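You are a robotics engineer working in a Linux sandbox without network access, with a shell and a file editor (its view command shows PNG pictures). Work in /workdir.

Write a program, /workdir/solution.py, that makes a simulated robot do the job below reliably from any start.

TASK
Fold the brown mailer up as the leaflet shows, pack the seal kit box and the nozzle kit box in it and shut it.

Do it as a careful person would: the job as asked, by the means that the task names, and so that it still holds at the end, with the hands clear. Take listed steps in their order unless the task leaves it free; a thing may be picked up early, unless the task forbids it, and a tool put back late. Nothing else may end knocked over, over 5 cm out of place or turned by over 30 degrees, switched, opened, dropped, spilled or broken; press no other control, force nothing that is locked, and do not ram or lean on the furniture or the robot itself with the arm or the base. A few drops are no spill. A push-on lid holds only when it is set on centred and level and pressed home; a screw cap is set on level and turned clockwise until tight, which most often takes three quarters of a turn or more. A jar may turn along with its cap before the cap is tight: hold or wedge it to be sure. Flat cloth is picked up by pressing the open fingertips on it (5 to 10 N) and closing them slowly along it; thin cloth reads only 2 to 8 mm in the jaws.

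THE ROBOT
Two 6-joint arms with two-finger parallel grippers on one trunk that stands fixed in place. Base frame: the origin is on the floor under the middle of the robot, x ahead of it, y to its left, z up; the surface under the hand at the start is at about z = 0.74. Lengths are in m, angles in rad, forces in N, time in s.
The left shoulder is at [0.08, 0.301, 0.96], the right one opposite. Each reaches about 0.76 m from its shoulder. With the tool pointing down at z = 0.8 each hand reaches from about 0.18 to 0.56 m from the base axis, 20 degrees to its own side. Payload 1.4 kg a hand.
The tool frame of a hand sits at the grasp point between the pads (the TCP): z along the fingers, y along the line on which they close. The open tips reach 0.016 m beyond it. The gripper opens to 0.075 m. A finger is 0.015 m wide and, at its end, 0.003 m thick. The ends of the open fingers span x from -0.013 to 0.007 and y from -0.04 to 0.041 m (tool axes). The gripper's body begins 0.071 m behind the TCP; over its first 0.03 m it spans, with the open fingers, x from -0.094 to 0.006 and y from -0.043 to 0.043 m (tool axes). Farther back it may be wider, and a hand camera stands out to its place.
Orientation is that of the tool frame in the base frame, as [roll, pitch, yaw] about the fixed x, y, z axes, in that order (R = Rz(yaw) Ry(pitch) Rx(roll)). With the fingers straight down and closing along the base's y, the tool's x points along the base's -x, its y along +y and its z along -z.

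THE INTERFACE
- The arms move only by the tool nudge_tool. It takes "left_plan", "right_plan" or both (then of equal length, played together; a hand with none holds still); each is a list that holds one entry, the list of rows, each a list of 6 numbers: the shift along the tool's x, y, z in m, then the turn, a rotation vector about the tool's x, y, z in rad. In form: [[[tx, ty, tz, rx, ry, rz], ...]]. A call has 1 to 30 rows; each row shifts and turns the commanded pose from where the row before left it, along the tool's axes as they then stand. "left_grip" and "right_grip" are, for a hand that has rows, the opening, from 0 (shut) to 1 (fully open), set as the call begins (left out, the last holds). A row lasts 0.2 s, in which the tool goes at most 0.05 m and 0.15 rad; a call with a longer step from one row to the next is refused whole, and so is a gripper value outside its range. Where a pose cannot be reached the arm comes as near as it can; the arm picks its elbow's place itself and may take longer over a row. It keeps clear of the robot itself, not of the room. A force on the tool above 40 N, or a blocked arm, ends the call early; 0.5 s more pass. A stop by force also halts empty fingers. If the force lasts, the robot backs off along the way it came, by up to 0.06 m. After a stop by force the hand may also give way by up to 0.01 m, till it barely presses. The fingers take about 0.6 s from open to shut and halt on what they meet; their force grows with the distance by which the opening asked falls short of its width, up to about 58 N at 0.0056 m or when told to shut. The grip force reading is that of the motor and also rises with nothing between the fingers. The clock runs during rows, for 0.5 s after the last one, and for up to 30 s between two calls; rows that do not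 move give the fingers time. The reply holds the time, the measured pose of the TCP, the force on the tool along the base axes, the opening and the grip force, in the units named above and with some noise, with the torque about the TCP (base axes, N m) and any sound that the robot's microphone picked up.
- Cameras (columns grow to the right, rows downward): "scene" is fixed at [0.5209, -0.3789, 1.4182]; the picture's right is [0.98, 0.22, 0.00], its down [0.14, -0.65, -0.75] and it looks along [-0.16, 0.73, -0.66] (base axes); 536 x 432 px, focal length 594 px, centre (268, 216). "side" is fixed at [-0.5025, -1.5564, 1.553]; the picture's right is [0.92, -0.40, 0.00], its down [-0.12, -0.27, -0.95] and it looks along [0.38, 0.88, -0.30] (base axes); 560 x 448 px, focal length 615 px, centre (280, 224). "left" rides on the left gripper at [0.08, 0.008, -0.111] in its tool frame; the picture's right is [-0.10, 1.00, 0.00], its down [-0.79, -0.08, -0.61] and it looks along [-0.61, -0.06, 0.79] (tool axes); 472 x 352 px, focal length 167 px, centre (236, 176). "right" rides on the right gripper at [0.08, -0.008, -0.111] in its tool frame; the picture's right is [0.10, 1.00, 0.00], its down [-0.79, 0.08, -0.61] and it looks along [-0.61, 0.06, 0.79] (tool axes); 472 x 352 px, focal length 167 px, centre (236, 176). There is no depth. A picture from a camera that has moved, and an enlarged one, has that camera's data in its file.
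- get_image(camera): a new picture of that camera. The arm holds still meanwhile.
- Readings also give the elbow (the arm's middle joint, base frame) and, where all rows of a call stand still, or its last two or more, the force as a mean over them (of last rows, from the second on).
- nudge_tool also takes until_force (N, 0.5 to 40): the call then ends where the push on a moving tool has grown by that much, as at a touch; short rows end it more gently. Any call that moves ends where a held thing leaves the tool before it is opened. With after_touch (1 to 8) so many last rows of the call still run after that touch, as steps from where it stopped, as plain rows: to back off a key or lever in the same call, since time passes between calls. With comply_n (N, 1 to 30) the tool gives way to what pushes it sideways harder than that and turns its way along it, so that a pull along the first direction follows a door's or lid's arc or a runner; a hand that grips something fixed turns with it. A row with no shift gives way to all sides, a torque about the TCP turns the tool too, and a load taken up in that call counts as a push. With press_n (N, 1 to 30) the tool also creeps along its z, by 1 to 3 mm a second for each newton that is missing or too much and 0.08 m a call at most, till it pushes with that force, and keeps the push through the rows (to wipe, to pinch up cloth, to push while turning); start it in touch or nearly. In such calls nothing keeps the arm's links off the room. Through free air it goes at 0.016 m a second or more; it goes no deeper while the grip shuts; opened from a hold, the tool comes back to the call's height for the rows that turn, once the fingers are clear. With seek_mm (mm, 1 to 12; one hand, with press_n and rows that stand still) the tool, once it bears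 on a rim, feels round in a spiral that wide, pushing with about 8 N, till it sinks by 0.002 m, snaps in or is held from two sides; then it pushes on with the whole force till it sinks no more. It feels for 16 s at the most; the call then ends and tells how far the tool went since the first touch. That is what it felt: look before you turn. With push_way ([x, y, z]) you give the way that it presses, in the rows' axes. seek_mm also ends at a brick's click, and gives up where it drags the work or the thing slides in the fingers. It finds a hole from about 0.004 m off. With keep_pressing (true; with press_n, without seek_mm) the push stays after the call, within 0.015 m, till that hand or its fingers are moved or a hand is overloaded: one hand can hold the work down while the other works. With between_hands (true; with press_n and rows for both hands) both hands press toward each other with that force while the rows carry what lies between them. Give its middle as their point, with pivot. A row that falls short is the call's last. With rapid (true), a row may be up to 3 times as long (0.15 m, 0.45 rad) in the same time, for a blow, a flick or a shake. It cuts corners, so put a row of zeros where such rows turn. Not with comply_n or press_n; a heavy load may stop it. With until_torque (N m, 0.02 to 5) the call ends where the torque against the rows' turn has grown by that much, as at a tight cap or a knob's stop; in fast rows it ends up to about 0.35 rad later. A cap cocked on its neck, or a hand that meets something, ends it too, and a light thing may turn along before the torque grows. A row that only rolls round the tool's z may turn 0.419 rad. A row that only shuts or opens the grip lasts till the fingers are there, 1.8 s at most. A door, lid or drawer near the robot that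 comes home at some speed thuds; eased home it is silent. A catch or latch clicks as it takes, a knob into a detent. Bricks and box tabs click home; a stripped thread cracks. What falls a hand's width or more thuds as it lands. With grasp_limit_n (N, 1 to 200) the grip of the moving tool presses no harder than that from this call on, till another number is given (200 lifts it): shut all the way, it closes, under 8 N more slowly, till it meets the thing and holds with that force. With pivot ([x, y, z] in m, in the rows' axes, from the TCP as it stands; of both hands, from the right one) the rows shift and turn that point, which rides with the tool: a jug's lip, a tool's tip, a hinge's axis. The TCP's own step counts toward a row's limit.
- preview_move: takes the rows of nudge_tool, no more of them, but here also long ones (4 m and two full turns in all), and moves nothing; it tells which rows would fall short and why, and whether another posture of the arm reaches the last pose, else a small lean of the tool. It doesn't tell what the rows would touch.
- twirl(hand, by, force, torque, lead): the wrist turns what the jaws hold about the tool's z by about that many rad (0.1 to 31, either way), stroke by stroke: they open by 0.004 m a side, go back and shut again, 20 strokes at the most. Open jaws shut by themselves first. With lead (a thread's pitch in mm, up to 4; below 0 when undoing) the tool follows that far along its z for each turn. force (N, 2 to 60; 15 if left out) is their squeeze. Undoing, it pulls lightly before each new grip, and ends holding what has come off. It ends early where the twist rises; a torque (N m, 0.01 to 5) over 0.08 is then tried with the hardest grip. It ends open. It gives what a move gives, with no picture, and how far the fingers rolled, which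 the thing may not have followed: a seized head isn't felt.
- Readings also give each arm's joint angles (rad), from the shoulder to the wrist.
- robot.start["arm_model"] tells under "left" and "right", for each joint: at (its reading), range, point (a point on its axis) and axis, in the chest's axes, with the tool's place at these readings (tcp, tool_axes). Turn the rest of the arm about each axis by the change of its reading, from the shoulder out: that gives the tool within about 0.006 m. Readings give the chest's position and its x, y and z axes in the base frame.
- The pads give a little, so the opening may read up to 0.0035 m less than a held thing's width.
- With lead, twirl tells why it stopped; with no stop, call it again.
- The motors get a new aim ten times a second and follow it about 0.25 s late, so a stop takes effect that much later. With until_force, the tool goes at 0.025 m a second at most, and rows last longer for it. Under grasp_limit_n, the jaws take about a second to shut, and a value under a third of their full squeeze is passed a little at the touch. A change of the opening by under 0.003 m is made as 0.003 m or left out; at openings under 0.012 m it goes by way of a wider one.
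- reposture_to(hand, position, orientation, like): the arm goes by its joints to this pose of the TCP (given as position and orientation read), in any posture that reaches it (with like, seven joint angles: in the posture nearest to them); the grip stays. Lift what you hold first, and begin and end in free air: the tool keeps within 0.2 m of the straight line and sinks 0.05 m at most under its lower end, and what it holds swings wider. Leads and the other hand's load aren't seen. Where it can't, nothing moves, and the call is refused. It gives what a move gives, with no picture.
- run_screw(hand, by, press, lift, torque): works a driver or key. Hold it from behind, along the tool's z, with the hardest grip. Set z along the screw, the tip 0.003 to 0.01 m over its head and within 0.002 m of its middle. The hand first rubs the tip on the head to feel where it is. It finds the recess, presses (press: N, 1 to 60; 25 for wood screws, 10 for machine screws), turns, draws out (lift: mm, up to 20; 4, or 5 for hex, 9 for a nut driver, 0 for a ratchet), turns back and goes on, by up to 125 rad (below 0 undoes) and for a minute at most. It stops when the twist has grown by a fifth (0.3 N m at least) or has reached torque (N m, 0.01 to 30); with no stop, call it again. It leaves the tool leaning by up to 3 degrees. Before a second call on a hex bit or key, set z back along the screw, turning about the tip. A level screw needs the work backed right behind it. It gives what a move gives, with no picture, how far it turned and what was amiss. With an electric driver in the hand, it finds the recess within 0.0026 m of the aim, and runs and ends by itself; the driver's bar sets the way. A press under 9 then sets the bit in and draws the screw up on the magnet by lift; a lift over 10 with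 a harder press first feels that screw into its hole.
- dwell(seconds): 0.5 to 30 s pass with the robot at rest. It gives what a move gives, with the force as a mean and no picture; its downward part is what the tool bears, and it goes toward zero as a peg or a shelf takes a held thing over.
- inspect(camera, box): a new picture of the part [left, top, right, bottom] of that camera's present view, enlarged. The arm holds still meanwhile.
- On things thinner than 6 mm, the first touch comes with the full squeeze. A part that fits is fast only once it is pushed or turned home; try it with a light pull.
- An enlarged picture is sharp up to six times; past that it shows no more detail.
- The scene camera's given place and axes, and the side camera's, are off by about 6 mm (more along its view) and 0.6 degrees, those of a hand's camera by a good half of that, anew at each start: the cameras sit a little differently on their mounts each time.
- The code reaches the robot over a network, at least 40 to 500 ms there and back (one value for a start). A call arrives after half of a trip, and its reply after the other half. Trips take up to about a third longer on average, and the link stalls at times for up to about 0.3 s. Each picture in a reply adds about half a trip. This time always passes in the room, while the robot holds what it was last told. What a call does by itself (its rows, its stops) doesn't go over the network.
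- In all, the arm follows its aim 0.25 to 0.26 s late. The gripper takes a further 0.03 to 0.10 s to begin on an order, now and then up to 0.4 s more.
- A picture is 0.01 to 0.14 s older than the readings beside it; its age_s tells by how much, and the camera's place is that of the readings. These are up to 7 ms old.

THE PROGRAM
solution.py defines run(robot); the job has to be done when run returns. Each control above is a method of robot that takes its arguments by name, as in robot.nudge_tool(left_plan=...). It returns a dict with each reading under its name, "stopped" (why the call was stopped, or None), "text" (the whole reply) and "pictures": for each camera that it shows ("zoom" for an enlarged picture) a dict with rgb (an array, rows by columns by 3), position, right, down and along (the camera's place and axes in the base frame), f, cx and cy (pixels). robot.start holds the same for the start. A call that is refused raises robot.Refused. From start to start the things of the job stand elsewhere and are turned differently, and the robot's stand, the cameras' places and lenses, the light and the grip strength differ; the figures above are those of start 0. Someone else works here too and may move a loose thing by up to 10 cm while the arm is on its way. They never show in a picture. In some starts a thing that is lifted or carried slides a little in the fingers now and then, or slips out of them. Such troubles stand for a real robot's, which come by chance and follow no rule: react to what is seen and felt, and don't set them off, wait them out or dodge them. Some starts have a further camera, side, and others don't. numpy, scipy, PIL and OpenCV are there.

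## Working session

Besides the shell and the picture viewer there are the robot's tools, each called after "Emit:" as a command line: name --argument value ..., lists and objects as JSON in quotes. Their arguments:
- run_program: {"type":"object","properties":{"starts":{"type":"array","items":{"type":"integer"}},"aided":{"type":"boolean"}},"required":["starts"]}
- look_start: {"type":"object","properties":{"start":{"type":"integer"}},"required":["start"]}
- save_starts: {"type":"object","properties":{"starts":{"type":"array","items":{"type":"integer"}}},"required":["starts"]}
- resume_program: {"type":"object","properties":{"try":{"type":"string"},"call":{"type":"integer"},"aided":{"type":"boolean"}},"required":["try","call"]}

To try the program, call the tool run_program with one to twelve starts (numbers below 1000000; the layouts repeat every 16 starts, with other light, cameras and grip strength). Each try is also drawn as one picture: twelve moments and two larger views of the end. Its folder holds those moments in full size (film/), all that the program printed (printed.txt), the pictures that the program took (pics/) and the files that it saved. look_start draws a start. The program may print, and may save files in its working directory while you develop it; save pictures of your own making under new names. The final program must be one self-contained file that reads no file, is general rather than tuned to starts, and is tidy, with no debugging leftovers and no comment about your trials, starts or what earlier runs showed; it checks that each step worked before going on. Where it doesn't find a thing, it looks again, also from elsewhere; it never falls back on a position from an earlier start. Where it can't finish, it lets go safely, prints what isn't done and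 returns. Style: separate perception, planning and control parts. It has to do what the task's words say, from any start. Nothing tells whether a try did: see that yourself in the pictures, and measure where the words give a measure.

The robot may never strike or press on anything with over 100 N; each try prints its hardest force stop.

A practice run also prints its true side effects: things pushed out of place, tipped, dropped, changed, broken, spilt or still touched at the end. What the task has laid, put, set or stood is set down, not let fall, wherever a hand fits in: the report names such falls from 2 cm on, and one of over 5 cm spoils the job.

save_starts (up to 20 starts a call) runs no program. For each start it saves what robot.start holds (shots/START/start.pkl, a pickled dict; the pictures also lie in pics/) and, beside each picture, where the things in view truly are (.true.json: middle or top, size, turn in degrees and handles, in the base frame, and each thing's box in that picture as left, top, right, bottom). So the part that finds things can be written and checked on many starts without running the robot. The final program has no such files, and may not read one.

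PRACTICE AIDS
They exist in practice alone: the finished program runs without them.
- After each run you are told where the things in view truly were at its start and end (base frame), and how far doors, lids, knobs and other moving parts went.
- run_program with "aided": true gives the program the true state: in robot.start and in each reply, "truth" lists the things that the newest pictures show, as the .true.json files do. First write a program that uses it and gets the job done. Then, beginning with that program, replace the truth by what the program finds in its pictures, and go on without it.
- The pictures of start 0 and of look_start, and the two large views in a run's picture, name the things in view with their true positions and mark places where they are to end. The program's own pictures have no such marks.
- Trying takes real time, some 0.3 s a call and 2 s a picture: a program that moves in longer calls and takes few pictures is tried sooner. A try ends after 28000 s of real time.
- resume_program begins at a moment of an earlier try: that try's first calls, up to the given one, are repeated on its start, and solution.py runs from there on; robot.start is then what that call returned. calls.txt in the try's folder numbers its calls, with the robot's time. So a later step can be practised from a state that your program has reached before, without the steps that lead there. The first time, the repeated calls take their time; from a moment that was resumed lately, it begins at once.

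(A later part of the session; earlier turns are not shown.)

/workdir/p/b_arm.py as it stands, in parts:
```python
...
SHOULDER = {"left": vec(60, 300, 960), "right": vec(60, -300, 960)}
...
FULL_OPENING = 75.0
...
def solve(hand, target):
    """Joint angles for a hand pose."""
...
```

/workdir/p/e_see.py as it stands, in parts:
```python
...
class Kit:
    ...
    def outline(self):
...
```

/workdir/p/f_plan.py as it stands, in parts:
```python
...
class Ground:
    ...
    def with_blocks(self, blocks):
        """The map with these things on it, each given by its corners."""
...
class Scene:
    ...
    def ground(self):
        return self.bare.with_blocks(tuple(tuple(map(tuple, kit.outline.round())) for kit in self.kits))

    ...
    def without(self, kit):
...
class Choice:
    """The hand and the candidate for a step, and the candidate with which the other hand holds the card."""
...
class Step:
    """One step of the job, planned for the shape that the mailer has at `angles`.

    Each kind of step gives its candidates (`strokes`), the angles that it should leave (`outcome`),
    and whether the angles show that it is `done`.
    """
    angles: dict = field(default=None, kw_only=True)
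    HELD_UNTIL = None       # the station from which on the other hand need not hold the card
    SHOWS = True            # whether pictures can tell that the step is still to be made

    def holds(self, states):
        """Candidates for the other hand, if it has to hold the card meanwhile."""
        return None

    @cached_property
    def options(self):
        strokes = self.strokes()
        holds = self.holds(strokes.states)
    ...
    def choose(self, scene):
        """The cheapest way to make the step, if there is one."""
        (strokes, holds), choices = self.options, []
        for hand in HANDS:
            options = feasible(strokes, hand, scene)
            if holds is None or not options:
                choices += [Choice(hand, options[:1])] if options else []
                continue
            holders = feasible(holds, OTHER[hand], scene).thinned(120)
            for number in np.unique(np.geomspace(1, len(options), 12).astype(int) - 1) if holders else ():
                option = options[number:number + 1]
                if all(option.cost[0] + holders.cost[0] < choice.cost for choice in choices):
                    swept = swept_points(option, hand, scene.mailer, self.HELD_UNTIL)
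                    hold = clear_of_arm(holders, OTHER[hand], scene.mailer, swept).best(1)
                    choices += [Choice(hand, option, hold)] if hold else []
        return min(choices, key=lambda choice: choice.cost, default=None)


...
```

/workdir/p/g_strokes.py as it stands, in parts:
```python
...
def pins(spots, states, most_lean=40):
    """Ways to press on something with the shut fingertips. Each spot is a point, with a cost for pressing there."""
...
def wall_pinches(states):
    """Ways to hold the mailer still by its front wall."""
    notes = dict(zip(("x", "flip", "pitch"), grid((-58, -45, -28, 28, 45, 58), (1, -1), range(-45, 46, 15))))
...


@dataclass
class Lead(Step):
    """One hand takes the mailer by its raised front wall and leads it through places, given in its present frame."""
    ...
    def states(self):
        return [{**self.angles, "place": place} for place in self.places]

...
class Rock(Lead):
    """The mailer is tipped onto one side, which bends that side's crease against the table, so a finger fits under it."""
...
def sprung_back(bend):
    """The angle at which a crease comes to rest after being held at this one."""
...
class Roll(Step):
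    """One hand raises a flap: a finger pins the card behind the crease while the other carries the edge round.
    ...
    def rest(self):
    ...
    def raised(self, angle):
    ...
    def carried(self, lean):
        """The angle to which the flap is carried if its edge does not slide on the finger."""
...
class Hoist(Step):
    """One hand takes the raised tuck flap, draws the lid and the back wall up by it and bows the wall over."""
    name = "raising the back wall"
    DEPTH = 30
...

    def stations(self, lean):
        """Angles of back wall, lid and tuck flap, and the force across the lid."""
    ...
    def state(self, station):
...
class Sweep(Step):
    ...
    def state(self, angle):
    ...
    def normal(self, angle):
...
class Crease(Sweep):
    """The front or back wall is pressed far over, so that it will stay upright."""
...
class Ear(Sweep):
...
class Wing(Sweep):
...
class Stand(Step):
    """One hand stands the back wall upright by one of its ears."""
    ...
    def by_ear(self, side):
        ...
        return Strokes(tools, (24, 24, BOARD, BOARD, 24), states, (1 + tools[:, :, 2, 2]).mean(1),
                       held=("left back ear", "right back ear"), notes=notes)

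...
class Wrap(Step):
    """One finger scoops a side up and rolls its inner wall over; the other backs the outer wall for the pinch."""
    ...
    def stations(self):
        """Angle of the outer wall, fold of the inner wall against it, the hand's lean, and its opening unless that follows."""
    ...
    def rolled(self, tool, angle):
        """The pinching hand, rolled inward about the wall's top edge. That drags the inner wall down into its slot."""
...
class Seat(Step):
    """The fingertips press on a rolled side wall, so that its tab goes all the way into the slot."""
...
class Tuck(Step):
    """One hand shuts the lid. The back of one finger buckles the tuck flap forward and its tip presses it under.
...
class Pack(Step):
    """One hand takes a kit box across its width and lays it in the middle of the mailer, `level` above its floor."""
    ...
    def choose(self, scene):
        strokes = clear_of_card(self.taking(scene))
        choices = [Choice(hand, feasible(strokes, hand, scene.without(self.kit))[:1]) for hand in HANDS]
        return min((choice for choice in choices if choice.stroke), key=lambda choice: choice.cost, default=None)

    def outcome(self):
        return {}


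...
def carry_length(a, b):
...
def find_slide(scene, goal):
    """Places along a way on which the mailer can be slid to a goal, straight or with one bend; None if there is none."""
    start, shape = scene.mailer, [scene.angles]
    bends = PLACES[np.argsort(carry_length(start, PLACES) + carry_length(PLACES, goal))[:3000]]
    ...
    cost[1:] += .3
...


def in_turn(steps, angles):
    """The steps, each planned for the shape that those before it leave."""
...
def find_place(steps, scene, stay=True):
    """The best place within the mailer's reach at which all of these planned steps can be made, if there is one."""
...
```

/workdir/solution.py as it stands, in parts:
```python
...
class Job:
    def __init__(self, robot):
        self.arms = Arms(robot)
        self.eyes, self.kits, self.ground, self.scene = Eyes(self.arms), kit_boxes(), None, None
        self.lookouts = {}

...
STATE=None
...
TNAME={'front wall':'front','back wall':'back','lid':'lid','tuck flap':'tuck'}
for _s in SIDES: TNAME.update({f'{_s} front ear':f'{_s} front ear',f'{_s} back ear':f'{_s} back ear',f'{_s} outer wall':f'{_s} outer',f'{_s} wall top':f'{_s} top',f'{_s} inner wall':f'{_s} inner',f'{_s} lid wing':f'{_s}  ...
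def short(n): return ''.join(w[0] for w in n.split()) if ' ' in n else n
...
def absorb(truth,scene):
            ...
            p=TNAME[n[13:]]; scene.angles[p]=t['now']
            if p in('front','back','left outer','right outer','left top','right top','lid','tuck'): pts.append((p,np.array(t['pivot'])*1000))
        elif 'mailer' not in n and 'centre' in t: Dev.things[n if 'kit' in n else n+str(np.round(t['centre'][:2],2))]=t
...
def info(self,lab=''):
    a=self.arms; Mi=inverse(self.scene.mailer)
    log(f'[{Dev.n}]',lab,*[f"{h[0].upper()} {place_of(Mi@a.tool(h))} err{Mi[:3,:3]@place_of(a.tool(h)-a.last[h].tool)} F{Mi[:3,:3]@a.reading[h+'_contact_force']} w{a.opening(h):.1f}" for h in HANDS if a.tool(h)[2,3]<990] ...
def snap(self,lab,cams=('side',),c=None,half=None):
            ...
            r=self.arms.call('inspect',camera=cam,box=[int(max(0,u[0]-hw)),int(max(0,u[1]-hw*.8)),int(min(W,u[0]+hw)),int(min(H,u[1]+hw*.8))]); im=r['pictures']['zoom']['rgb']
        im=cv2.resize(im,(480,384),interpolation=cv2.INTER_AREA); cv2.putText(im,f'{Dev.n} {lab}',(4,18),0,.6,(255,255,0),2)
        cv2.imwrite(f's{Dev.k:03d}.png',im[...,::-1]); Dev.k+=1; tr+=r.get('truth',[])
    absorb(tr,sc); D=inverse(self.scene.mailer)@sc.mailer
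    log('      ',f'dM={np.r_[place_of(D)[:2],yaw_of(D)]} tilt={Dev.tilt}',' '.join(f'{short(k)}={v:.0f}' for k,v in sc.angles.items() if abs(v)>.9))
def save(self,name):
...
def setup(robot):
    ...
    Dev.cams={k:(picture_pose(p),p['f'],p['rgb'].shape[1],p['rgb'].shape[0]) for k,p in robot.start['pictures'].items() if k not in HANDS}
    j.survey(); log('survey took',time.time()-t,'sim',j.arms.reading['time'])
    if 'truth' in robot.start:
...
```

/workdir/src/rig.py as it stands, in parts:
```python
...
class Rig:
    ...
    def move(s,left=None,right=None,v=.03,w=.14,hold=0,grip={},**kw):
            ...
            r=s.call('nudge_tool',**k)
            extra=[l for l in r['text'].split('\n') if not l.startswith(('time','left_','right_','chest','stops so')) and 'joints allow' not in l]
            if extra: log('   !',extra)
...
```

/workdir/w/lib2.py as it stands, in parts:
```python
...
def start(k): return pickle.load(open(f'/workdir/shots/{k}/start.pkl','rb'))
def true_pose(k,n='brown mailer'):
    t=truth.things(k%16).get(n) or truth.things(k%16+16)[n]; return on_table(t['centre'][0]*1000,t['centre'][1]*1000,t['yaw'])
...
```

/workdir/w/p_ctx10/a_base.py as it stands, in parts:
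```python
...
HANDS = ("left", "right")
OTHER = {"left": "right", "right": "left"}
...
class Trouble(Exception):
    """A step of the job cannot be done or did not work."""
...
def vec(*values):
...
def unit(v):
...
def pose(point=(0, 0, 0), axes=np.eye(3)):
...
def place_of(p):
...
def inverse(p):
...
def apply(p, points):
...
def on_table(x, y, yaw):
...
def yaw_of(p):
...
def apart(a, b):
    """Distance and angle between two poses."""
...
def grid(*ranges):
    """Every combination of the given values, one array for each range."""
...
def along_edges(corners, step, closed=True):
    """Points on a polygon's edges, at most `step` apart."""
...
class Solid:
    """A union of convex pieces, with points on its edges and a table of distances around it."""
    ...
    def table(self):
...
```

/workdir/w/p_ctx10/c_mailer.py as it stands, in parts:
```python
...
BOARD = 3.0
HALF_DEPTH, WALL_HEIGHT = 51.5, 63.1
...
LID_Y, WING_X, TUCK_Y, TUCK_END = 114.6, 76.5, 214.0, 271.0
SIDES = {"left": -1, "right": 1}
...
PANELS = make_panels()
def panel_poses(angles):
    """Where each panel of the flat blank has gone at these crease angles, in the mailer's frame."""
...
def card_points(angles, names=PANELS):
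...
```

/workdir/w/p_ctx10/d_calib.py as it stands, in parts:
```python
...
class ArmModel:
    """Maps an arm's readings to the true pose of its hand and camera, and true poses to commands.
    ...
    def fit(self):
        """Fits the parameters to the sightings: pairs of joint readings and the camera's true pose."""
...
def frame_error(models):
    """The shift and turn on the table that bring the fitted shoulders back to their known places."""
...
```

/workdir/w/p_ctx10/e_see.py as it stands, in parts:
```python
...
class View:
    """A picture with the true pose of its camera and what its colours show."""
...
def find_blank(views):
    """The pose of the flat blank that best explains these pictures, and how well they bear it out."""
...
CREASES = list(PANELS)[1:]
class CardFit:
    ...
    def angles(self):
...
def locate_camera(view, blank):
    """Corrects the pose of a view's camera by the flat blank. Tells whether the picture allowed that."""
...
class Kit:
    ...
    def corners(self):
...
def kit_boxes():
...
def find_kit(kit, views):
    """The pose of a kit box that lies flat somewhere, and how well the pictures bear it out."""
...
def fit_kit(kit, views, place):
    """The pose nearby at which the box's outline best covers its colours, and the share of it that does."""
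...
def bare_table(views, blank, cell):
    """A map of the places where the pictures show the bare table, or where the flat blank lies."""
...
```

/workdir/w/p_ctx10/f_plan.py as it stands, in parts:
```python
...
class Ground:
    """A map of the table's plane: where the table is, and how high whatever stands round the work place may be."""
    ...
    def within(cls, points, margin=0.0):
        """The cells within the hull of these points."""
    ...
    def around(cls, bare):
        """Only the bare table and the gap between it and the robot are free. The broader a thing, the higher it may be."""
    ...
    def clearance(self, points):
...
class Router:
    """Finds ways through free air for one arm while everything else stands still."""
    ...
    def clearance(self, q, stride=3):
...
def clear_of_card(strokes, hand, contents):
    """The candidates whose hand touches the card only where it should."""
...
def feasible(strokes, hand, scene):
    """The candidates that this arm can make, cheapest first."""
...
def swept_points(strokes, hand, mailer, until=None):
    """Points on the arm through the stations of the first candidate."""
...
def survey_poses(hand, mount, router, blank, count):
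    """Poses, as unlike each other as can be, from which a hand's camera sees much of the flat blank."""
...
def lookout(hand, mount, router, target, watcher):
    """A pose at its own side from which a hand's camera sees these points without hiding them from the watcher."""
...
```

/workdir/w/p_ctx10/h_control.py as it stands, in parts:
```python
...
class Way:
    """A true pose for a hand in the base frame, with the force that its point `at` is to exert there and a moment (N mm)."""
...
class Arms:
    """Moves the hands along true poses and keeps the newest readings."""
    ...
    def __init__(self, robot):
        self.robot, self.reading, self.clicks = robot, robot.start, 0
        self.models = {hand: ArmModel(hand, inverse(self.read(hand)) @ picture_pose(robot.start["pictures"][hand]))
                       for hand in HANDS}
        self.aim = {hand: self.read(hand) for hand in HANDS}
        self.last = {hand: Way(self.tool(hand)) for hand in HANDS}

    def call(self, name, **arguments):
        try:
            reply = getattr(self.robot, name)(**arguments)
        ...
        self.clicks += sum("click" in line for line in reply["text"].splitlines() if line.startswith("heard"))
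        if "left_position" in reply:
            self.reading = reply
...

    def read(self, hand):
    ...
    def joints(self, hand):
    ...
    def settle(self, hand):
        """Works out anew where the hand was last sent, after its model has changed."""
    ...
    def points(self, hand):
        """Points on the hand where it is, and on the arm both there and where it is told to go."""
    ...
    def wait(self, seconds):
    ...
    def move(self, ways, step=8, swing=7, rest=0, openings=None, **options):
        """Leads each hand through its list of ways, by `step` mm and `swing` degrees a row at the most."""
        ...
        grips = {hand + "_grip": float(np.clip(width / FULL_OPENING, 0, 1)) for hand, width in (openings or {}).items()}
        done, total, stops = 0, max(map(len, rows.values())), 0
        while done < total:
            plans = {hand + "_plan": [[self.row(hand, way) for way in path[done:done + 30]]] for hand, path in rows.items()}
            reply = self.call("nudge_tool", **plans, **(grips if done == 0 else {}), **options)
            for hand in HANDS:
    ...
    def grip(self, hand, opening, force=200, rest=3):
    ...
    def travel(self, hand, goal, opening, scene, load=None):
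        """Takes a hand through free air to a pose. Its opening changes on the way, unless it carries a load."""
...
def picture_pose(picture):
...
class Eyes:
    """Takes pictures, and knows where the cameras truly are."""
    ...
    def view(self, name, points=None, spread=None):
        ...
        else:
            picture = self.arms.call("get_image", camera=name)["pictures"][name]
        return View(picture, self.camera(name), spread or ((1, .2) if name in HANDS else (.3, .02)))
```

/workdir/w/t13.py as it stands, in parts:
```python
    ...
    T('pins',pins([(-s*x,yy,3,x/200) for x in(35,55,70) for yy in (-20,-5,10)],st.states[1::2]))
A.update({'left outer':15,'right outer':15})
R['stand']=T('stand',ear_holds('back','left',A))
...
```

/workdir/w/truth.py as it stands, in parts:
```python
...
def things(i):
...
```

```bash
cd /workdir && python3 - <<'E'
import re
def sub(f,a,b,n=1):
    s=open(f).read(); assert a in s,(f,a); open(f,'w').write(s.replace(a,b) if n==0 else s.replace(a,b,n))
f='p/g_strokes.py'
s=open(f).read()
s=re.sub(r'def done\(self\):\n((?:        .*\n)+)',lambda m:'def done(self, scene):\n'+m[1].replace('self.angles','scene.angles'),s)
s=s.replace('''held=("left back ear", "right back ear"), notes=notes)''','''held=tuple(name for name in PANELS if "ear" in name), notes=notes)''')
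s=s.replace('''        return min((choice for choice in choices if choice.stroke), key=lambda choice: choice.cost, default=None)

    def outcome(self):
        return {}
''','''        return cheapest(Choice(hand, feasible(strokes, hand, scene.without(self.kit))[:1]) for hand in HANDS)

    def done(self, scene):
        return self.kit not in scene.kits


@dataclass
class Drag(Step):
    """The fingertips press on a kit box that cannot be taken where it lies, and draw it to a better place."""
    kit: Kit

    @property
    def name(self):
        return f"drawing the {self.kit.name} nearer"

    def strokes(self):
        return pins([(0, 0, 300, 0)], [self.angles] * 2)

    def rate(self, places, scene):
        return np.zeros(len(places))

    def shifts(self, scene):
        """Shifts along a clear way to a place within easy reach and with room round it, the best first."""
        x, y = grid(*[range(-300, 301, 20)] * 2)
        shifts, ground = np.c_[x, y, 0 * x], scene.without(self.kit).ground.with_blocks(blocks(scene.points()))
        rim = apply(self.kit.place, along_edges(self.kit.corners[[0, 2, 6, 4]], 15))
        ways = rim + np.linspace(0, 1, 12)[:, None, None] * shifts[:, None, None]
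        room = np.minimum(ground.at(ground.room, ways), ground.at(ground.support, ways)).min(-1)
        reach = np.min([np.linalg.norm((place_of(self.kit.place) + shifts - SHOULDER[hand])[:, :2], axis=1) for hand in HANDS], 0)
        cost = np.hypot(x, y) / 200 + np.maximum(np.abs(reach - 390) - 90, 0) / 25 + np.maximum(70 - room[:, -1], 0) / 20
        cost[(room.min(1) < min(room[0, 0], 20)) | (np.hypot(x, y) < 30)] = np.inf
        return [(shifts[number], cost[number]) for number in np.argsort(cost)[:40:4] if np.isfinite(cost[number])]

    def choose(self, scene):
        middle, spots = apply(self.kit.place, (0, 0, self.kit.size[2])), []
        for shift, cost in self.shifts(scene):
            lead = np.clip(unit(shift) @ self.kit.place[:3, :3] * 40, *np.outer((-.5, .5), np.subtract(self.kit.size, 26))) * (1, 1, 0)
            presses = pins([(*(middle + self.kit.place[:3, :3] @ lead), cost)], [self.angles] * 6, 80)
            way = np.array([25 * Z, 0 * Z, shift / 3, shift * 2 / 3, shift, shift + 25 * Z])
            strokes = clear_of_card(replace(presses, tools=inverse(scene.mailer) @ pose(way) @ presses.tools))
            choice = cheapest(Choice(hand, feasible(strokes, hand, scene.without(self.kit))[:1]) for hand in HANDS)
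            if choice:
                return choice
        return None

    def done(self, scene):
        takers = Pack(self.kit, 0, angles=scene.angles).takers(scene) if self.kit in scene.kits else None
        return not takers or any((strokes.cost < 3).any() for strokes in takers.values())
''').replace('''        choices = [Choice(hand, feasible(strokes, hand, scene.without(self.kit))[:1]) for hand in HANDS]\n''','').replace('middle, spots = apply(self.kit.place, (0, 0, self.kit.size[2])), []','middle = apply(self.kit.place, (0, 0, self.kit.size[2]))')
open(f,'w').write(s)
f='p/f_plan.py'
sub(f,'''        return min(choices, key=lambda choice: choice.cost, default=None)''','''        return cheapest(choices)''')
sub(f,'''                choices += [Choice(hand, options[:1])] if options else []''','''                choices += [Choice(hand, options[:1])] if options else []''')
sub(f,'''@dataclass
class Step:''','''def cheapest(choices):
    return min((choice for choice in choices if choice.stroke), key=lambda choice: choice.cost, default=None)


@dataclass
class Step:''')
sub(f,'''        """Candidates for the other hand, if it has to hold the card meanwhile."""
        return None
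''','''        """Candidates for the other hand, if it has to hold the card meanwhile."""
        return None

    def outcome(self):
        return {}
''')
sub(f,'''self.bare.with_blocks(tuple(tuple(map(tuple, kit.outline.round())) for kit in self.kits))''','''self.bare.with_blocks(blocks(*(kit.outline for kit in self.kits)))''')
sub(f,'''@dataclass
class Scene:''','''def blocks(*things):
    """Things, each given by points on it, as a key for the map that has them on it."""
    return tuple(tuple(map(tuple, points[ConvexHull(points).vertices].round())) for points in things)


@dataclass
class Scene:''')
sub(f,'and whether the angles show that it is `done`.','and whether the scene shows that it is `done`.')
E
cat > p/i_hands.py <<'E'
class Hands:
    """Makes the strokes that have been planned. Each begins with the hand at its first station."""
    SETTING_TIME = 10       # a crease that is held bent for so long springs back less

    def __init__(self, arms, eyes, scene):
        self.arms, self.eyes, self.scene = arms, eyes, scene
        self.lookouts = {}

    def router(self, hand, avoid=None):
        other = self.arms.points(OTHER[hand])
        return Router(hand, FULL_OPENING, self.scene, [np.vstack(both) for both in zip(other, avoid)] if avoid else other)

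    def park(self, hand, avoid=None):
        """Takes a hand out of the way, to where its camera sees the mailer. `avoid` is where the other arm is to go."""
        arms, router = self.arms, self.router(hand, avoid)
        place, tool = self.lookouts.get(hand, (None, None))
        if place is None or carry_length(place, self.scene.mailer) > 45 or router.clearance(solve(hand, tool[None]))[0] < 20:
            tool = lookout(hand, arms.models[hand].mount, router, self.scene.points(), place_of(self.eyes.scene_camera))
            self.lookouts[hand] = self.scene.mailer, tool
        if max(apart(arms.last[hand].tool, tool)) > 3:
            arms.travel(hand, tool, arms.opening(hand), self.scene)

    def clear_for(self, hand, strokes):
        """Parks the other hand clear of a stroke, and of the card as the stroke moves it."""
        on_hand, on_arm = swept_points(strokes, hand, self.scene.mailer)
        card = np.vstack([card_points(state)[::12] for state in strokes.states])
        self.park(OTHER[hand], (np.vstack([on_hand[::3], apply(self.scene.mailer, card)]), on_arm[::3]))

    def approach(self, hand, strokes):
        self.arms.travel(hand, self.scene.mailer @ strokes.tools[0, 0], strokes.openings[0, 0], self.scene)

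    @staticmethod
    def poised(hold, tool):
        """Where a holding hand comes from and goes back to."""
        return pose(10 * Z) @ tool if "at" in hold.notes else tool @ pose(-40 * Z)

    def approach_hold(self, hand, hold):
        self.arms.travel(hand, self.poised(hold, self.scene.mailer @ hold.tools[0, 0]), hold.openings[0, 0], self.scene)

    def hold(self, hand, hold, press):
        """Presses the card down with the fingertips, or takes it by the front wall."""
        arms, tool = self.arms, self.scene.mailer @ hold.tools[0, 0]
        if "at" in hold.notes:
            arms.move({hand: [Way(tool, at=hold.notes["at"][0]), Way(tool, -press * Z, hold.notes["at"][0])]}, step=5)
        else:
            arms.move({hand: [Way(tool)]})
            self.pinch(hand, "the front wall")
            arms.move({hand: [Way(tool, -8 * Z)]})

    def release(self, hand, hold):
        arms, tool = self.arms, self.scene.mailer @ hold.tools[0, 0]
        arms.move({hand: [Way(tool)]}, rest=1)
        if "at" not in hold.notes:
            arms.grip(hand, hold.openings[0, 0])
        arms.move({hand: [Way(self.poised(hold, tool))]})

    def pinch(self, hand, what, force=40):
        self.arms.grip(hand, 0, force, rest=5)
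        if self.arms.opening(hand) < .8:
            raise Trouble(f"{what} is not in the {hand} hand")

    def let_go(self):
        """Stops pressing and holding, wherever the hands are."""
        arms = self.arms
        arms.move({hand: [Way(arms.tool(hand))] for hand in HANDS}, rest=2)
        for hand in HANDS:
            if arms.grips[hand] < arms.opening(hand) - .8:
                arms.grip(hand, min(arms.opening(hand) + 18, FULL_OPENING))

    def roll(self, roll, choice, squeeze=9, press=22):
        arms, mailer, hand, notes = self.arms, self.scene.mailer, choice.hand, choice.notes

        def way(lean, opening, height=0.0, force=press, pull=0.0):
            tool, pin = roll.tool(notes, lean, opening, height)
            return Way(mailer @ tool, -force * Z - pull * mailer[:3, :3] @ PANELS[roll.flap].out, pin)

        arms.move({hand: [way(-3.5, FULL_OPENING, 12, 0)]})
        for _ in range(5):
            flat = roll.rest < 8
            leans = (-3.5, 0, 3, 6, 10, 18, 26, 34) if flat else np.linspace(0, roll.lean, 7)
            arms.move({hand: [way(leans[0], FULL_OPENING, force=0), way(leans[0], FULL_OPENING)]}, step=5)
            ways = [way(lean, roll.opening(lean, roll.carried(lean)) - 3, pull=3) for lean in leans]
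            arms.move({hand: ways[:1]}, rest=5, openings={hand: 48 if flat else 0}, grasp_limit_n=squeeze)
            w0 = arms.opening(hand)  #D
            arms.move({hand: ways[1:]}, swing=2.5 if flat else 4.5, rest=1)
            self.note(f'rest {roll.rest:.0f} w0 {w0:.1f} w {arms.opening(hand):.1f}')  #D
            bend = roll.carried(leans[-1]) if arms.opening(hand) > 50 or not flat else 0
            if bend - leans[-1] > 40:
                arms.move({hand: [way(roll.lean, BOARD)]}, step=10, rest=2, grasp_limit_n=2 * squeeze)
                bend = roll.END if arms.opening(hand) < 20 else bend
            if bend >= roll.END:
                arms.wait(self.SETTING_TIME)
            arms.move({hand: [way(leans[-1] * .9, FULL_OPENING, 0, press / 2)]}, step=15, rest=1, openings={hand: FULL_OPENING},
                      grasp_limit_n=200)
            arms.move({hand: [way(leans[-1] * .6, FULL_OPENING, 0, 4), way(leans[-1] * .3, FULL_OPENING, 6, 0)]})
            if bend >= roll.END:
                return
            if not bend:
                break
            roll = roll.raised(max(roll.rest, .85 * sprung_back(bend)))
        raise Trouble(f"the {roll.flap} flap did not come up")

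    def hoist(self, hoist, choice):
        arms, mailer, hand, notes = self.arms, self.scene.mailer, choice.hand, choice.notes
        ways = [Way(mailer @ hoist.tool(notes, station), mailer[:3, :3] @ hoist.force(station), (TUCK_END - TUCK_Y - hoist.DEPTH) * Z)
                for station in hoist.stations(notes["lean"])]
        arms.move({hand: ways[:1]})
        self.pinch(hand, "the tuck flap", 200)
        arms.move({hand: ways[1:hoist.FARTHEST + 1]}, step=10, swing=5, rest=2)
        self.note('farthest')  #D
        arms.wait(self.SETTING_TIME)
        arms.move({hand: ways[hoist.FARTHEST + 1:]}, step=10, swing=5, rest=1)
        self.leave(choice)

    def leave(self, choice):
        """Opens the hand and takes it to the last station."""
        self.arms.grip(choice.hand, choice.stroke.openings[0, -1])
        self.arms.move({choice.hand: [Way(self.scene.mailer @ choice.stroke.tools[0, -1])]})

    def sweep(self, sweep, choice):
        arms, mailer, hand, notes = self.arms, self.scene.mailer, choice.hand, choice.notes

        def way(angle, gap=0.0):
            return Way(mailer @ sweep.tool(notes, angle, gap), mailer[:3, :3] @ sweep.force(notes, angle))

        arms.move({hand: [way(angle) for angle in np.linspace(sweep.angles[sweep.flap], sweep.END + sweep.BEYOND, 13)]}, step=5)
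        if sweep.PRESS:
            down = unit(mailer[:3, :3] @ sweep.normal(sweep.END) - 3 * Z)
            arms.move({hand: [Way(way(sweep.END + 8).tool, sweep.PRESS * down)]}, rest=4)
            arms.move({hand: [Way(way(sweep.END).tool, .6 * sweep.PRESS * down)]})
        arms.wait(self.SETTING_TIME)
        self.note('held')  #D
        back = np.linspace(sweep.END, sprung_back(sweep.END), 4)
        arms.move({hand: [Way(way(angle).tool) for angle in back] + [Way(way(back[-1], 8).tool)]}, step=5)

    def lead(self, lead, choice):
        arms, hand, (_, grip, *way, upright, _) = self.arms, choice.hand, self.scene.mailer @ choice.stroke.tools[0]
        arms.move({hand: [Way(grip)]})
        self.pinch(hand, "the front wall")
        for part in np.array_split(way, 2):
            arms.move({hand: [Way(tool) for tool in part]}, step=10, swing=4, rest=3)
            self.note('part')  #D
        arms.move({hand: [Way(upright, -3 * Z)]}, swing=4, rest=3)
        arms.move({hand: [Way(upright)]})
        self.leave(choice)
        self.scene.mailer = self.scene.mailer @ lead.places[-1]

    def stand(self, _, choice):
        arms, hand, (_, grip, half, upright, _) = self.arms, choice.hand, self.scene.mailer @ choice.stroke.tools[0]
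        arms.move({hand: [Way(grip)]})
        self.pinch(hand, "the ear")
        arms.move({hand: [Way(tool, -4 * Z) for tool in (grip, half, upright)]}, swing=4, rest=5)
        self.note('upright')  #D
        arms.move({hand: [Way(upright)]})
        self.leave(choice)

    def wrap(self, wrap, choice):
        arms, mailer, hand, notes = self.arms, self.scene.mailer, choice.hand, choice.notes
        arms.clicks = 0
        arms.move({hand: [Way(mailer @ choice.stroke.tools[0, 1])]})
        for station in wrap.stations():
            tool, opening = wrap.tool(notes, station)
            arms.move({hand: [Way(mailer @ tool, mailer[:3, :3] @ wrap.force(station))]}, step=9, rest=int(station[1] > 140),
                      openings={hand: opening}, grasp_limit_n=200)
            if station[1] in (55, 120, 160): self.note(str(station[1]))  #D
        arms.grip(hand, 0, 25)
        self.note('pinched')  #D
        self.scene.angles.update(wrap.state(wrap.stations()[-1]))

    def lock(self, wrap, choice):
        """With the side wall still pinched, rolls the hand inward until the tab clicks into its slot."""
        arms, mailer, hand = self.arms, self.scene.mailer, choice.hand
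        self.park(OTHER[hand])
        pinch = inverse(mailer) @ arms.tool(hand)
        for angle, moment in ((0, 0), (3, 800), (6, 1400), (9, 1600), (12, 1700), (15, 1800), (18, 1900)):
            if not arms.clicks:
                twist = -SIDES[wrap.side] * moment * mailer[:3, 1]
                arms.move({hand: [Way(mailer @ wrap.rolled(pinch, angle), -10 * Z, moment=twist)]}, swing=2, rest=2)
        self.note(f'clicks {arms.clicks}')  #D
        arms.move({hand: [Way(arms.tool(hand))]}, rest=2, openings={hand: arms.opening(hand) + 14}, grasp_limit_n=200)
        arms.move({hand: [Way(arms.last[hand].tool @ pose(-85 * Z))]})

    def press(self, _, choice, force=16):
        """Presses the fingertips down at the second station and leads them through the rest."""
        above, *way = self.scene.mailer @ choice.stroke.tools[0]
        arms, hand, at = self.arms, choice.hand, choice.notes["at"]
        arms.move({hand: [Way(way[0], at=at), Way(way[0], -force * Z, at)]}, step=5, rest=5)
        self.note('pressed')  #D
        arms.move({hand: [Way(way[0]), Way(above)]})

    def drag(self, drag, choice, force=7):
        arms, hand, at, (_, *way, away) = self.arms, choice.hand, choice.notes["at"], self.scene.mailer @ choice.stroke.tools[0]
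        shift = place_of(way[-1] - way[0])
        arms.move({hand: [Way(way[0], at=at), Way(way[0], -force * Z, at)]}, step=5, rest=2)
        self.note('pressed')  #D
        arms.move({hand: [Way(tool, force * (.4 * unit(shift) - Z), at) for tool in way]}, step=8, rest=2)
        self.note('dragged')  #D
        arms.move({hand: [Way(way[-1]), Way(away)]})
        drag.kit.place = pose(shift) @ drag.kit.place

    def tuck(self, tuck, choice):
        arms, mailer, hand, sag = self.arms, self.scene.mailer, choice.hand, 0.0
        for station in tuck.stations():
            tool, opening, at = tuck.tool(choice.notes, station)
            force = -station[4] * (Z + .25 * (20 < station[0] < 80) * mailer[:3, 1])
            arms.move({hand: [Way(pose(sag * Z) @ mailer @ tool, force, at)]}, step=7, swing=5, rest=1, openings={hand: opening}, grasp_limit_n=200)
            sag = np.clip(sag + .5 * (apply(mailer @ tool, at) - apply(arms.tool(hand), at))[2], -6, 6)
            self.note(str(np.round(station[:2])))  #D
        arms.move({hand: [Way(mailer @ tool, -12 * Z, at)]})
        arms.wait(self.SETTING_TIME)
        arms.move({hand: [Way(mailer @ tool), Way(mailer @ choice.stroke.tools[0, -1])]})

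    def pack(self, pack, choice):
        arms, hand, kit = self.arms, choice.hand, pack.kit
        _, grasp, over, placed, _, _ = self.scene.mailer @ choice.stroke.tools[0]
        arms.move({hand: [Way(grasp)]}, rest=1)
        arms.grip(hand, 0, 20, rest=6)
        self.note('grasped')  #D
        if abs(arms.opening(hand) - kit.size[1]) > 6:
            raise Trouble(f"the {kit.name} is not in the hand")
        arms.move({hand: [Way(pose(30 * Z) @ grasp)]}, rest=3)
        arms.travel(hand, over, kit.size[1], self.scene.without(kit), (Solid([kit.corners], 8, 2, 30), inverse(grasp) @ kit.place))
        self.note('over')  #D
        arms.move({hand: [Way(pose(20 * Z) @ placed), Way(placed, -2 * Z)]}, step=6, rest=2)
        self.note('placed')  #D
        arms.move({hand: [Way(placed)]}, rest=3, openings={hand: choice.stroke.openings[0, 4]})
        arms.move({hand: [Way(pose(20 * Z) @ placed), Way(over)]})
        kit.place = placed @ inverse(grasp) @ kit.place
        self.scene.kits.remove(kit)

    def make(self, step, choice, check):
        """Makes a step. `check` is given the first hand to arrive, just before it touches anything."""
        hand, other = choice.hand, OTHER[choice.hand]
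        strokes = {Roll: self.roll, Hoist: self.hoist, Sweep: self.sweep, Lead: self.lead, Stand: self.stand, Wrap: self.wrap,
                   Seat: self.press, Drag: self.drag, Pack: self.pack, Tuck: self.tuck}
        if choice.hold:
            self.clear_for(other, choice.hold)
            self.approach_hold(other, choice.hold)
            check(other)
            self.hold(other, choice.hold, 14 if isinstance(step, Ear) else 18)
            self.approach(hand, choice.stroke)
        else:
            self.clear_for(hand, choice.stroke)
            self.approach(hand, choice.stroke)
            check(hand)
        next(stroke for kind, stroke in strokes.items() if isinstance(step, kind))(step, choice)
        if choice.hold:
            self.release(other, choice.hold)
        if isinstance(step, Wrap):
            self.lock(step, choice)
        self.scene.angles.update(step.outcome())


E
cat > p/j_job.py <<'E'
# ======================================================================================
# The job
# ======================================================================================

def stages(kits):
    """The steps in their order, in groups that can be made without moving the mailer."""
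    seal, nozzle = kits
    ears = [Ear(name + " ear") for name in ("left back", "right back", "right front", "left front")]
    return [[Roll("front", WALL_HEIGHT, (-60, -40, 40, 60), 52)],
            [Roll("tuck", TUCK_END - TUCK_Y, (-35, 0, 35), 50), Hoist(), Crease("front"), Crease("back")],
            ears + [Rock("left"), Rock("right"), Stand(), Wrap("left"), Seat("left"), Wrap("right"), Seat("right")],
            [Drag(seal)], [Pack(seal, 0)], [Drag(nozzle)], [Pack(nozzle, seal.size[2])],
            [Wing("left wing"), Wing("right wing")], [Tuck()]]


class Job:
    ATTEMPTS = 4

    def __init__(self, robot):
        self.arms = Arms(robot)
        self.eyes, self.kits = Eyes(self.arms), kit_boxes()
        self.scene = Scene(None, dict.fromkeys(CREASES, 0.0), None)
        self.hands = Hands(self.arms, self.eyes, self.scene)

    def sight(self, hand):
        """Looks at the flat blank to learn where a hand truly is."""
        model = self.arms.models[hand]
        view = self.eyes.view(hand, self.scene.points(), (15, 4) if len(model.sightings) < 3 else (8, 1.5))
        found = locate_camera(view, self.scene.mailer)
        if not found: log('  sight', hand, found, locate_camera.fit.count, locate_camera.fit.agreement)  #D
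        if found:
            model.sightings.append((self.arms.joints(hand), view.camera))
            self.residuals = model.fit()
            self.arms.settle(hand)
        return [view] if found else []

    def survey(self):
        """Finds the flat blank, calibrates the cameras and the arms on it, and maps the table."""
        arms, eyes, scene = self.arms, self.eyes, self.scene
        views = {name: eyes.view(name, None, (15, 4) if name in HANDS else (10, 1.5)) for name in ("scene",) + HANDS}
        blank, score = find_blank([views["scene"]])
        if score < .6:
            blank, score = find_blank(views.values())
        located = [name for name, view in views.items() if locate_camera(view, blank)]
        if not located:
            raise Trouble("the flat mailer is not in sight")
        eyes.scene_camera = views["scene"].camera
        for hand in set(located) & set(HANDS):
            arms.models[hand].sightings = [(arms.joints(hand), views[hand].camera)]
            arms.models[hand].fit()
            arms.settle(hand)
        rough = Ground.around(bare_table(views.values(), blank, Ground.CELL))
        under_arms = np.any([Ground.within(np.vstack(arms.points(hand)), 40) for hand in HANDS], 0)
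        scene.mailer, scene.bare = blank, Ground(np.clip(rough.heights, 35, np.where(under_arms, 110, 300)), rough.table)
        views = []
        for hand in HANDS:
            self.hands.park(OTHER[hand])
            for tool in survey_poses(hand, arms.models[hand].mount, self.hands.router(hand), blank, 7):
                arms.travel(hand, tool, FULL_OPENING, scene)
                views += self.sight(hand)
            self.hands.park(hand)
            views += self.sight(hand)
            log('residuals', self.residuals)  #D
        close = eyes.view("scene", scene.points(), (10, 1.5))
        locate_camera(close, blank)
        log('scene', locate_camera.fit.count, np.round(apart(close.camera, eyes.scene_camera), 2))  #D
        eyes.scene_camera = close.camera
        views.append(eyes.view("scene"))
        change = frame_error(arms.models)
        eyes.scene_camera, scene.mailer = change @ eyes.scene_camera, change @ blank
        for view in views:
            view.camera = change @ view.camera
        for hand, model in arms.models.items():
            model.sightings = [(q, change @ camera) for q, camera in model.sightings]
            model.fit()
            arms.settle(hand)
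        bare = bare_table(views, scene.mailer, Ground.CELL)
        for kit in self.kits:
            place, score = find_kit(kit, views)
            kit.place, share = fit_kit(kit, [eyes.view(name, apply(place, kit.corners * 1.3)) for name in ("scene",)], place)
            log(kit.name, score, share, xyw(kit.place))  #D
            bare |= Ground.within(kit.outline, 12)
        scene.bare, scene.kits = Ground.around(bare), list(self.kits)

    def look(self, step, made):
        """Finds how the mailer lies and how far its creases are bent."""
        for hand in sorted(HANDS, key=lambda hand: -self.arms.tool(hand)[2, 3]):
            self.hands.park(hand)
        self.see(step, made)

    def check(self, hand):
        pass

    def attempt(self, step, choice):
        """Makes a step and looks at what came of it. Tells whether it went as planned."""
        log('STEP', step.name, choice.hand, f'{choice.cost:.1f}', {k: np.round(v, 1) for k, v in choice.notes.items() if np.ndim(v) < 2})  #D
        try:
            self.hands.make(step, choice, self.check)
            made = True
        except Trouble as trouble:
            print(f"{step.name}: {trouble}")
            log('TROUBLE', trouble); self.hands.note('trouble')  #D
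            self.hands.let_go()
            made = False
        self.look(step, made)
        return made

    def move_mailer(self, goal):
        """Slides the mailer to a place, with a new grip as often as it takes."""
        scene = self.scene
        log('MOVE', xyw(scene.mailer), xyw(goal))  #D
        for _ in range(8):
            way = find_slide(scene, goal) if carry_length(scene.mailer, goal) > 14 else None
            if way is None:
                return
            leads = (Lead(inverse(scene.mailer) @ way[:count], angles=dict(scene.angles)) for count in (15, 12, 9, 6, 4))
            lead, choice = next(((lead, choice) for lead in leads if (choice := lead.choose(scene)) and choice.cost < 4), (None, None))
            if not lead:
                raise Trouble("no arm can move the mailer")
            self.attempt(lead, choice)

    def make_room(self, steps, stay):
        """Moves the mailer to where as many as possible of these steps can be made."""
        steps = in_turn(steps, dict(self.scene.angles))
        for count in sorted({len(steps), (len(steps) + 1) // 2, 1}, reverse=True):
            place = find_place(steps[:count], self.scene, stay)
            if place is not None:
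                return self.move_mailer(place)
        raise Trouble("there is no room for it")

    def work(self, stage):
        scene, placed = self.scene, self.scene.angles["front"] < 45
        for number, step in enumerate(stage):
            made = step.SHOWS
            for attempt in itertools.count():
                if made and step.done(scene):
                    break
                if attempt == self.ATTEMPTS:
                    raise Trouble(f"{step.name} did not work")
                choice = placed and (step := replace(step, angles=dict(scene.angles))).choose(scene)
                if not choice:
                    self.make_room(stage[number:], stay=not placed)
                    choice, placed = (step := replace(step, angles=dict(scene.angles))).choose(scene), True
                if choice:
                    made = self.attempt(step, choice) or step.SHOWS
            self.passed(step)  #D


E
python3 - <<'E'
def sub(f,a,b,n=1):
    s=open(f).read(); assert a in s,(f,a); open(f,'w').write(s.replace(a,b) if n==0 else s.replace(a,b,n))
f='/workdir/p/h_control.py'
sub(f,'''        self.last = {hand: Way(self.tool(hand)) for hand in HANDS}

    def call''','''        self.last = {hand: Way(self.tool(hand)) for hand in HANDS}
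        self.grips = {hand: self.opening(hand) for hand in HANDS}

    def call''')
sub(f,'''        done, total, stops = 0,''','''        self.grips.update(openings or {})
        done, total, stops = 0,''')
E
cat > dev/harness.py <<'E'
# ---------------- development harness ----------------
import pickle,base64,zlib,time,traceback
np.set_printoptions(precision=1,suppress=True,linewidth=200,legacy='1.25')
LOG=open('log.txt','w')
def log(*a): print(*[round(float(x),2) if isinstance(x,(float,np.floating)) else x for x in a],file=LOG,flush=True)
TNAME={'front wall':'front','back wall':'back','lid':'lid','tuck flap':'tuck'}
for _s in SIDES: TNAME.update({f'{_s} front ear':f'{_s} front ear',f'{_s} back ear':f'{_s} back ear',f'{_s} outer wall':f'{_s} outer',f'{_s} wall top':f'{_s} top',f'{_s} inner wall':f'{_s} inner',f'{_s} lid wing':f'{_s} wing'})
def short(n): return ''.join(w[0] for w in n.split()) if ' ' in n else n
def xyw(M): return np.r_[place_of(M)[:2],yaw_of(M)]
class Dev:
    T=np.eye(4); n=0; k=0; things={}; tilt=0; cams={}; truth=[]; aided=False; watch=(); step=None; passed=0; looks=0; angles={}; dry=False; t0=time.time(); use_truth=True; stop=99
_call=Arms.call
def call(self,name,**kw):
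    r=_call(self,name,**kw); Dev.n+=1
    if r['pictures'] if 'pictures' in r else False: Dev.truth=Dev.truth+r.get('truth',[])
    extra=[l for l in r['text'].split('\n') if not l.startswith(('time','left_','right_','chest','stops so')) and 'joints allow' not in l]
    if extra and name in('nudge_tool','dwell'): log('   !',Dev.n,' | '.join(extra)[:200])
    return r
Arms.call=call
def absorb(truth,scene):
    pts=[];M=None
    for t in truth:
        n=t['name']
        if n=='brown mailer': M=t
        elif n[13:] in TNAME:
            p=TNAME[n[13:]]; scene.angles[p]=t['now']
            if p in('front','back','left outer','right outer','left top','right top','lid','tuck'): pts.append((p,np.array(t['pivot'])*1000))
        elif 'mailer' not in n and 'centre' in t: Dev.things[n if 'kit' in n else n+str(np.round(t['centre'][:2],2))]=t
    if M is None: return
    P=panel_poses(scene.angles); Dev.tilt=M['tilt']
    A=np.array([[0,0,0]]+[apply(P[p],PANELS[p].pivot) for p,_ in pts]); B=np.array([np.array(M['centre'])*1000]+[b for _,b in pts])
    x=least_squares(lambda x:np.r_[(apply(on_table(*x),A)-B)[:,:2].ravel(),wrap(x[2]-M['yaw'])],[*B[0,:2],M['yaw']],loss='soft_l1').x
    scene.mailer=Dev.T@on_table(*x)
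def true_kit(n):
    t=Dev.things[n]; return Dev.T@on_table(*np.array(t['centre'][:2])*1000,t['yaw'])
def true_scene(scene):
    s=Scene(scene.mailer,{**scene.angles,**Dev.angles},None); absorb(Dev.truth,s); return s
def changes(s,since):
    D=inverse(since.mailer)@s.mailer
    return f'dM={xyw(D)} '+(f'tilt={Dev.tilt} ' if Dev.tilt>1 else '')+' '.join(f'{short(k)}={v:.0f}' for k,v in s.angles.items() if abs(v-Dev.angles.get(k,0))>1.9)
_view=Eyes.view
def view(self,name,points=None,spread=None):
    v=_view(self,name,points,spread); v.name=name; return v
Eyes.view=view
_init=View.__init__
def vinit(self,picture,*a): _init(self,picture,*a); self.picture={k:picture[k] for k in('rgb','f','cx','cy')}
View.__init__=vinit
def dump(views,**kw):
    pickle.dump(dict(views=[({**v.picture,'rgb':cv2.imencode('.png',v.picture['rgb'])[1]},v.camera,v.spread,v.name) for v in views],**kw),open(f'look{Dev.looks:02d}.pkl','wb')); Dev.looks+=1
def see(self,step,made):
    if Dev.dry: return
    Dev.truth=[]; sc=self.scene
    views=[self.eyes.view(n,sc.points()) for n in('scene',)+HANDS]
    s=true_scene(sc); kits={k.name:k.place for k in self.kits}
    dump(views,step=step.name,made=made,before=step.angles,outcome=step.outcome(),mailer=sc.mailer,angles=dict(sc.angles),true=(s.mailer,s.angles),kits=kits,true_kits={k.name:true_kit(k.name) for k in self.kits if k.name in Dev.things})
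    log(f'   look{Dev.looks-1} [{Dev.n}] t={time.time()-Dev.t0:.0f}',changes(s,sc)); Dev.angles=dict(s.angles)
    sc.mailer,sc.angles=s.mailer,s.angles
    for k in self.kits:
        if k.name in Dev.things:
            e=xyw(inverse(k.place)@true_kit(k.name))
            if np.abs(e[:2]).max()>3: log('   ',k.name,'off',e,Dev.things[k.name]['centre'])
            k.place=true_kit(k.name)
Job.see=see
def snap(self,lab,cams=('scene',),c=None,half=None):
    Dev.truth=[]; P=card_points(self.scene.angles); c=(P.min(0)+P.max(0))/2 if c is None else c; half=half or np.ptp(P,axis=0).max()*.6
    for cam in cams:
        if cam in HANDS: r=self.arms.call('get_image',camera=cam); im=r['pictures'][cam]['rgb']
        else:
            T,f,W,H=Dev.cams[cam]; d=apply(inverse(T)@self.scene.mailer,vec(*c)); u=vec(W,H)/2+f*d[:2]/d[2]; hw=f*half/d[2]
            r=self.arms.call('inspect',camera=cam,box=[int(max(0,u[0]-hw)),int(max(0,u[1]-hw*.8)),int(min(W,u[0]+hw)),int(min(H,u[1]+hw*.8))]); im=r['pictures']['zoom']['rgb']
        im=cv2.resize(im,(480,384),interpolation=cv2.INTER_AREA); cv2.putText(im,f'{Dev.n} {lab}',(4,18),0,.6,(255,255,0),2)
        cv2.imwrite(f's{Dev.k:03d}.png',im[...,::-1]); Dev.k+=1
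def note(self,lab):
    if Dev.dry: return
    a=self.arms; Mi=inverse(self.scene.mailer); out=''
    if lab=='trouble' or any(w in Dev.step for w in Dev.watch):
        snap(self,lab,('side',) if 'side' in Dev.cams and Dev.side else ('scene',)); out=changes(true_scene(self.scene),self.scene) if Dev.aided else ''
    log(f'   [{Dev.n}]',lab,*[f"{h[0].upper()} err{Mi[:3,:3]@place_of(a.tool(h)-a.last[h].tool)} w{a.opening(h):.1f}" for h in HANDS if max(apart(a.last[h].tool,self.lookouts[h][1]))>3],out)
Dev.side=True
Hands.note=note
_attempt=Job.attempt
def attempt(self,step,choice): Dev.step=step.name; return _attempt(self,step,choice)
Job.attempt=attempt
class Stop(Exception): pass
def passed(self,step):
    Dev.passed+=1; save(self,f'{Dev.passed:02d}')
    if Dev.passed>=Dev.stop: raise Stop()
Job.passed=passed
def save(self,name):
    a=self.arms; sc=self.scene
    pickle.dump(dict(dev={k:getattr(Dev,k) for k in('n','things','cams','T','passed','angles','aided','looks')},aim=a.aim,last={h:w.__dict__ for h,w in a.last.items()},models={h:m.__dict__ for h,m in a.models.items()},grips=a.grips,
        mailer=sc.mailer,angles=sc.angles,w={h:a.opening(h) for h in HANDS},ground=(sc.bare.heights.astype('f4'),sc.bare.table),
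        kits=[(k.place,k in sc.kits) for k in self.kits],cam=self.eyes.scene_camera,lookouts=self.hands.lookouts,
        lenses={n:{**{k:p[k] for k in('f','cx','cy')},'rgb':p['rgb'].shape[:2]} for n,p in self.eyes.lenses.items()}),open(name+'.st','wb'))
    log('   saved',name,'call',Dev.n)
def restore(robot,d):
    a=Arms.__new__(Arms); a.robot,a.reading,a.clicks,a.grips=robot,robot.start,0,d['grips']
    for k,v in d['dev'].items(): setattr(Dev,k,v)
    a.aim=d['aim']; a.last={h:Way(**w) for h,w in d['last'].items()}; a.models={}
    for h,m in d['models'].items(): a.models[h]=ArmModel(h,None); a.models[h].__dict__.update(m)
    j=Job.__new__(Job); j.arms=a; j.eyes=Eyes.__new__(Eyes); j.eyes.arms,j.eyes.scene_camera=a,d['cam']
    j.eyes.lenses={n:{**p,'rgb':np.zeros(p['rgb'],bool)} for n,p in d['lenses'].items()}
    j.kits=kit_boxes()
    for k,(p,_) in zip(j.kits,d['kits']): k.place=p
    j.scene=Scene(d['mailer'],d['angles'],Ground(*d['ground']),[k for k,(_,out) in zip(j.kits,d['kits']) if out])
    j.hands=Hands(a,j.eyes,j.scene); j.hands.lookouts=d['lookouts']
    if 'left_position' not in a.reading: a.wait(.5)
    return j
def setup(robot):
    if STATE: return restore(robot,pickle.loads(zlib.decompress(base64.b64decode(STATE))))
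    j=Job(robot); t=time.time(); Dev.aided='truth' in robot.start
    Dev.cams={k:(picture_pose(p),p['f'],p['rgb'].shape[1],p['rgb'].shape[0]) for k,p in robot.start['pictures'].items() if k not in HANDS}
    j.survey(); log('survey took',time.time()-t,'sim',j.arms.reading['time'])
    if Dev.aided:
        s=Scene(None,{},None); absorb(robot.start['truth'],s); first=s.mailer; absorb(Dev.truth[-60:],s); log('moved',xyw(s.mailer)-xyw(first))
        Dev.T=j.scene.mailer@inverse(s.mailer); log('frame',xyw(j.scene.mailer)-xyw(s.mailer))
        for k in j.kits:
            if k.name in Dev.things: e=xyw(inverse(true_kit(k.name))@k.place); log(k.name,'error',e[:2],wrap(e[2],180))
    save(j,'00')
    return j
def whole(j):
    skip=Dev.passed
    for stage in stages(j.kits):
        if skip<len(stage): j.work(stage[skip:])
        skip=max(skip-len(stage),0)
    log('FINISHED')
def run(robot):
    j=None
    try: j=setup(robot); main(j)
    except Stop: log('stopped')
    except Exception as e: log('ABORT',traceback.format_exc()[-900:] if not isinstance(e,Trouble) else e)
    log('took',time.time()-Dev.t0)
E
mkdir -p dev/old; mv dev/e*.py dev/d1.py dev/dbg.py dev/old/
cat > dev/f1.py <<'E'
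def main(j): pass
E
cat > dev/all.py <<'E'
def main(j): whole(j)
E
./b.py f1
```

```text
(no output)
```

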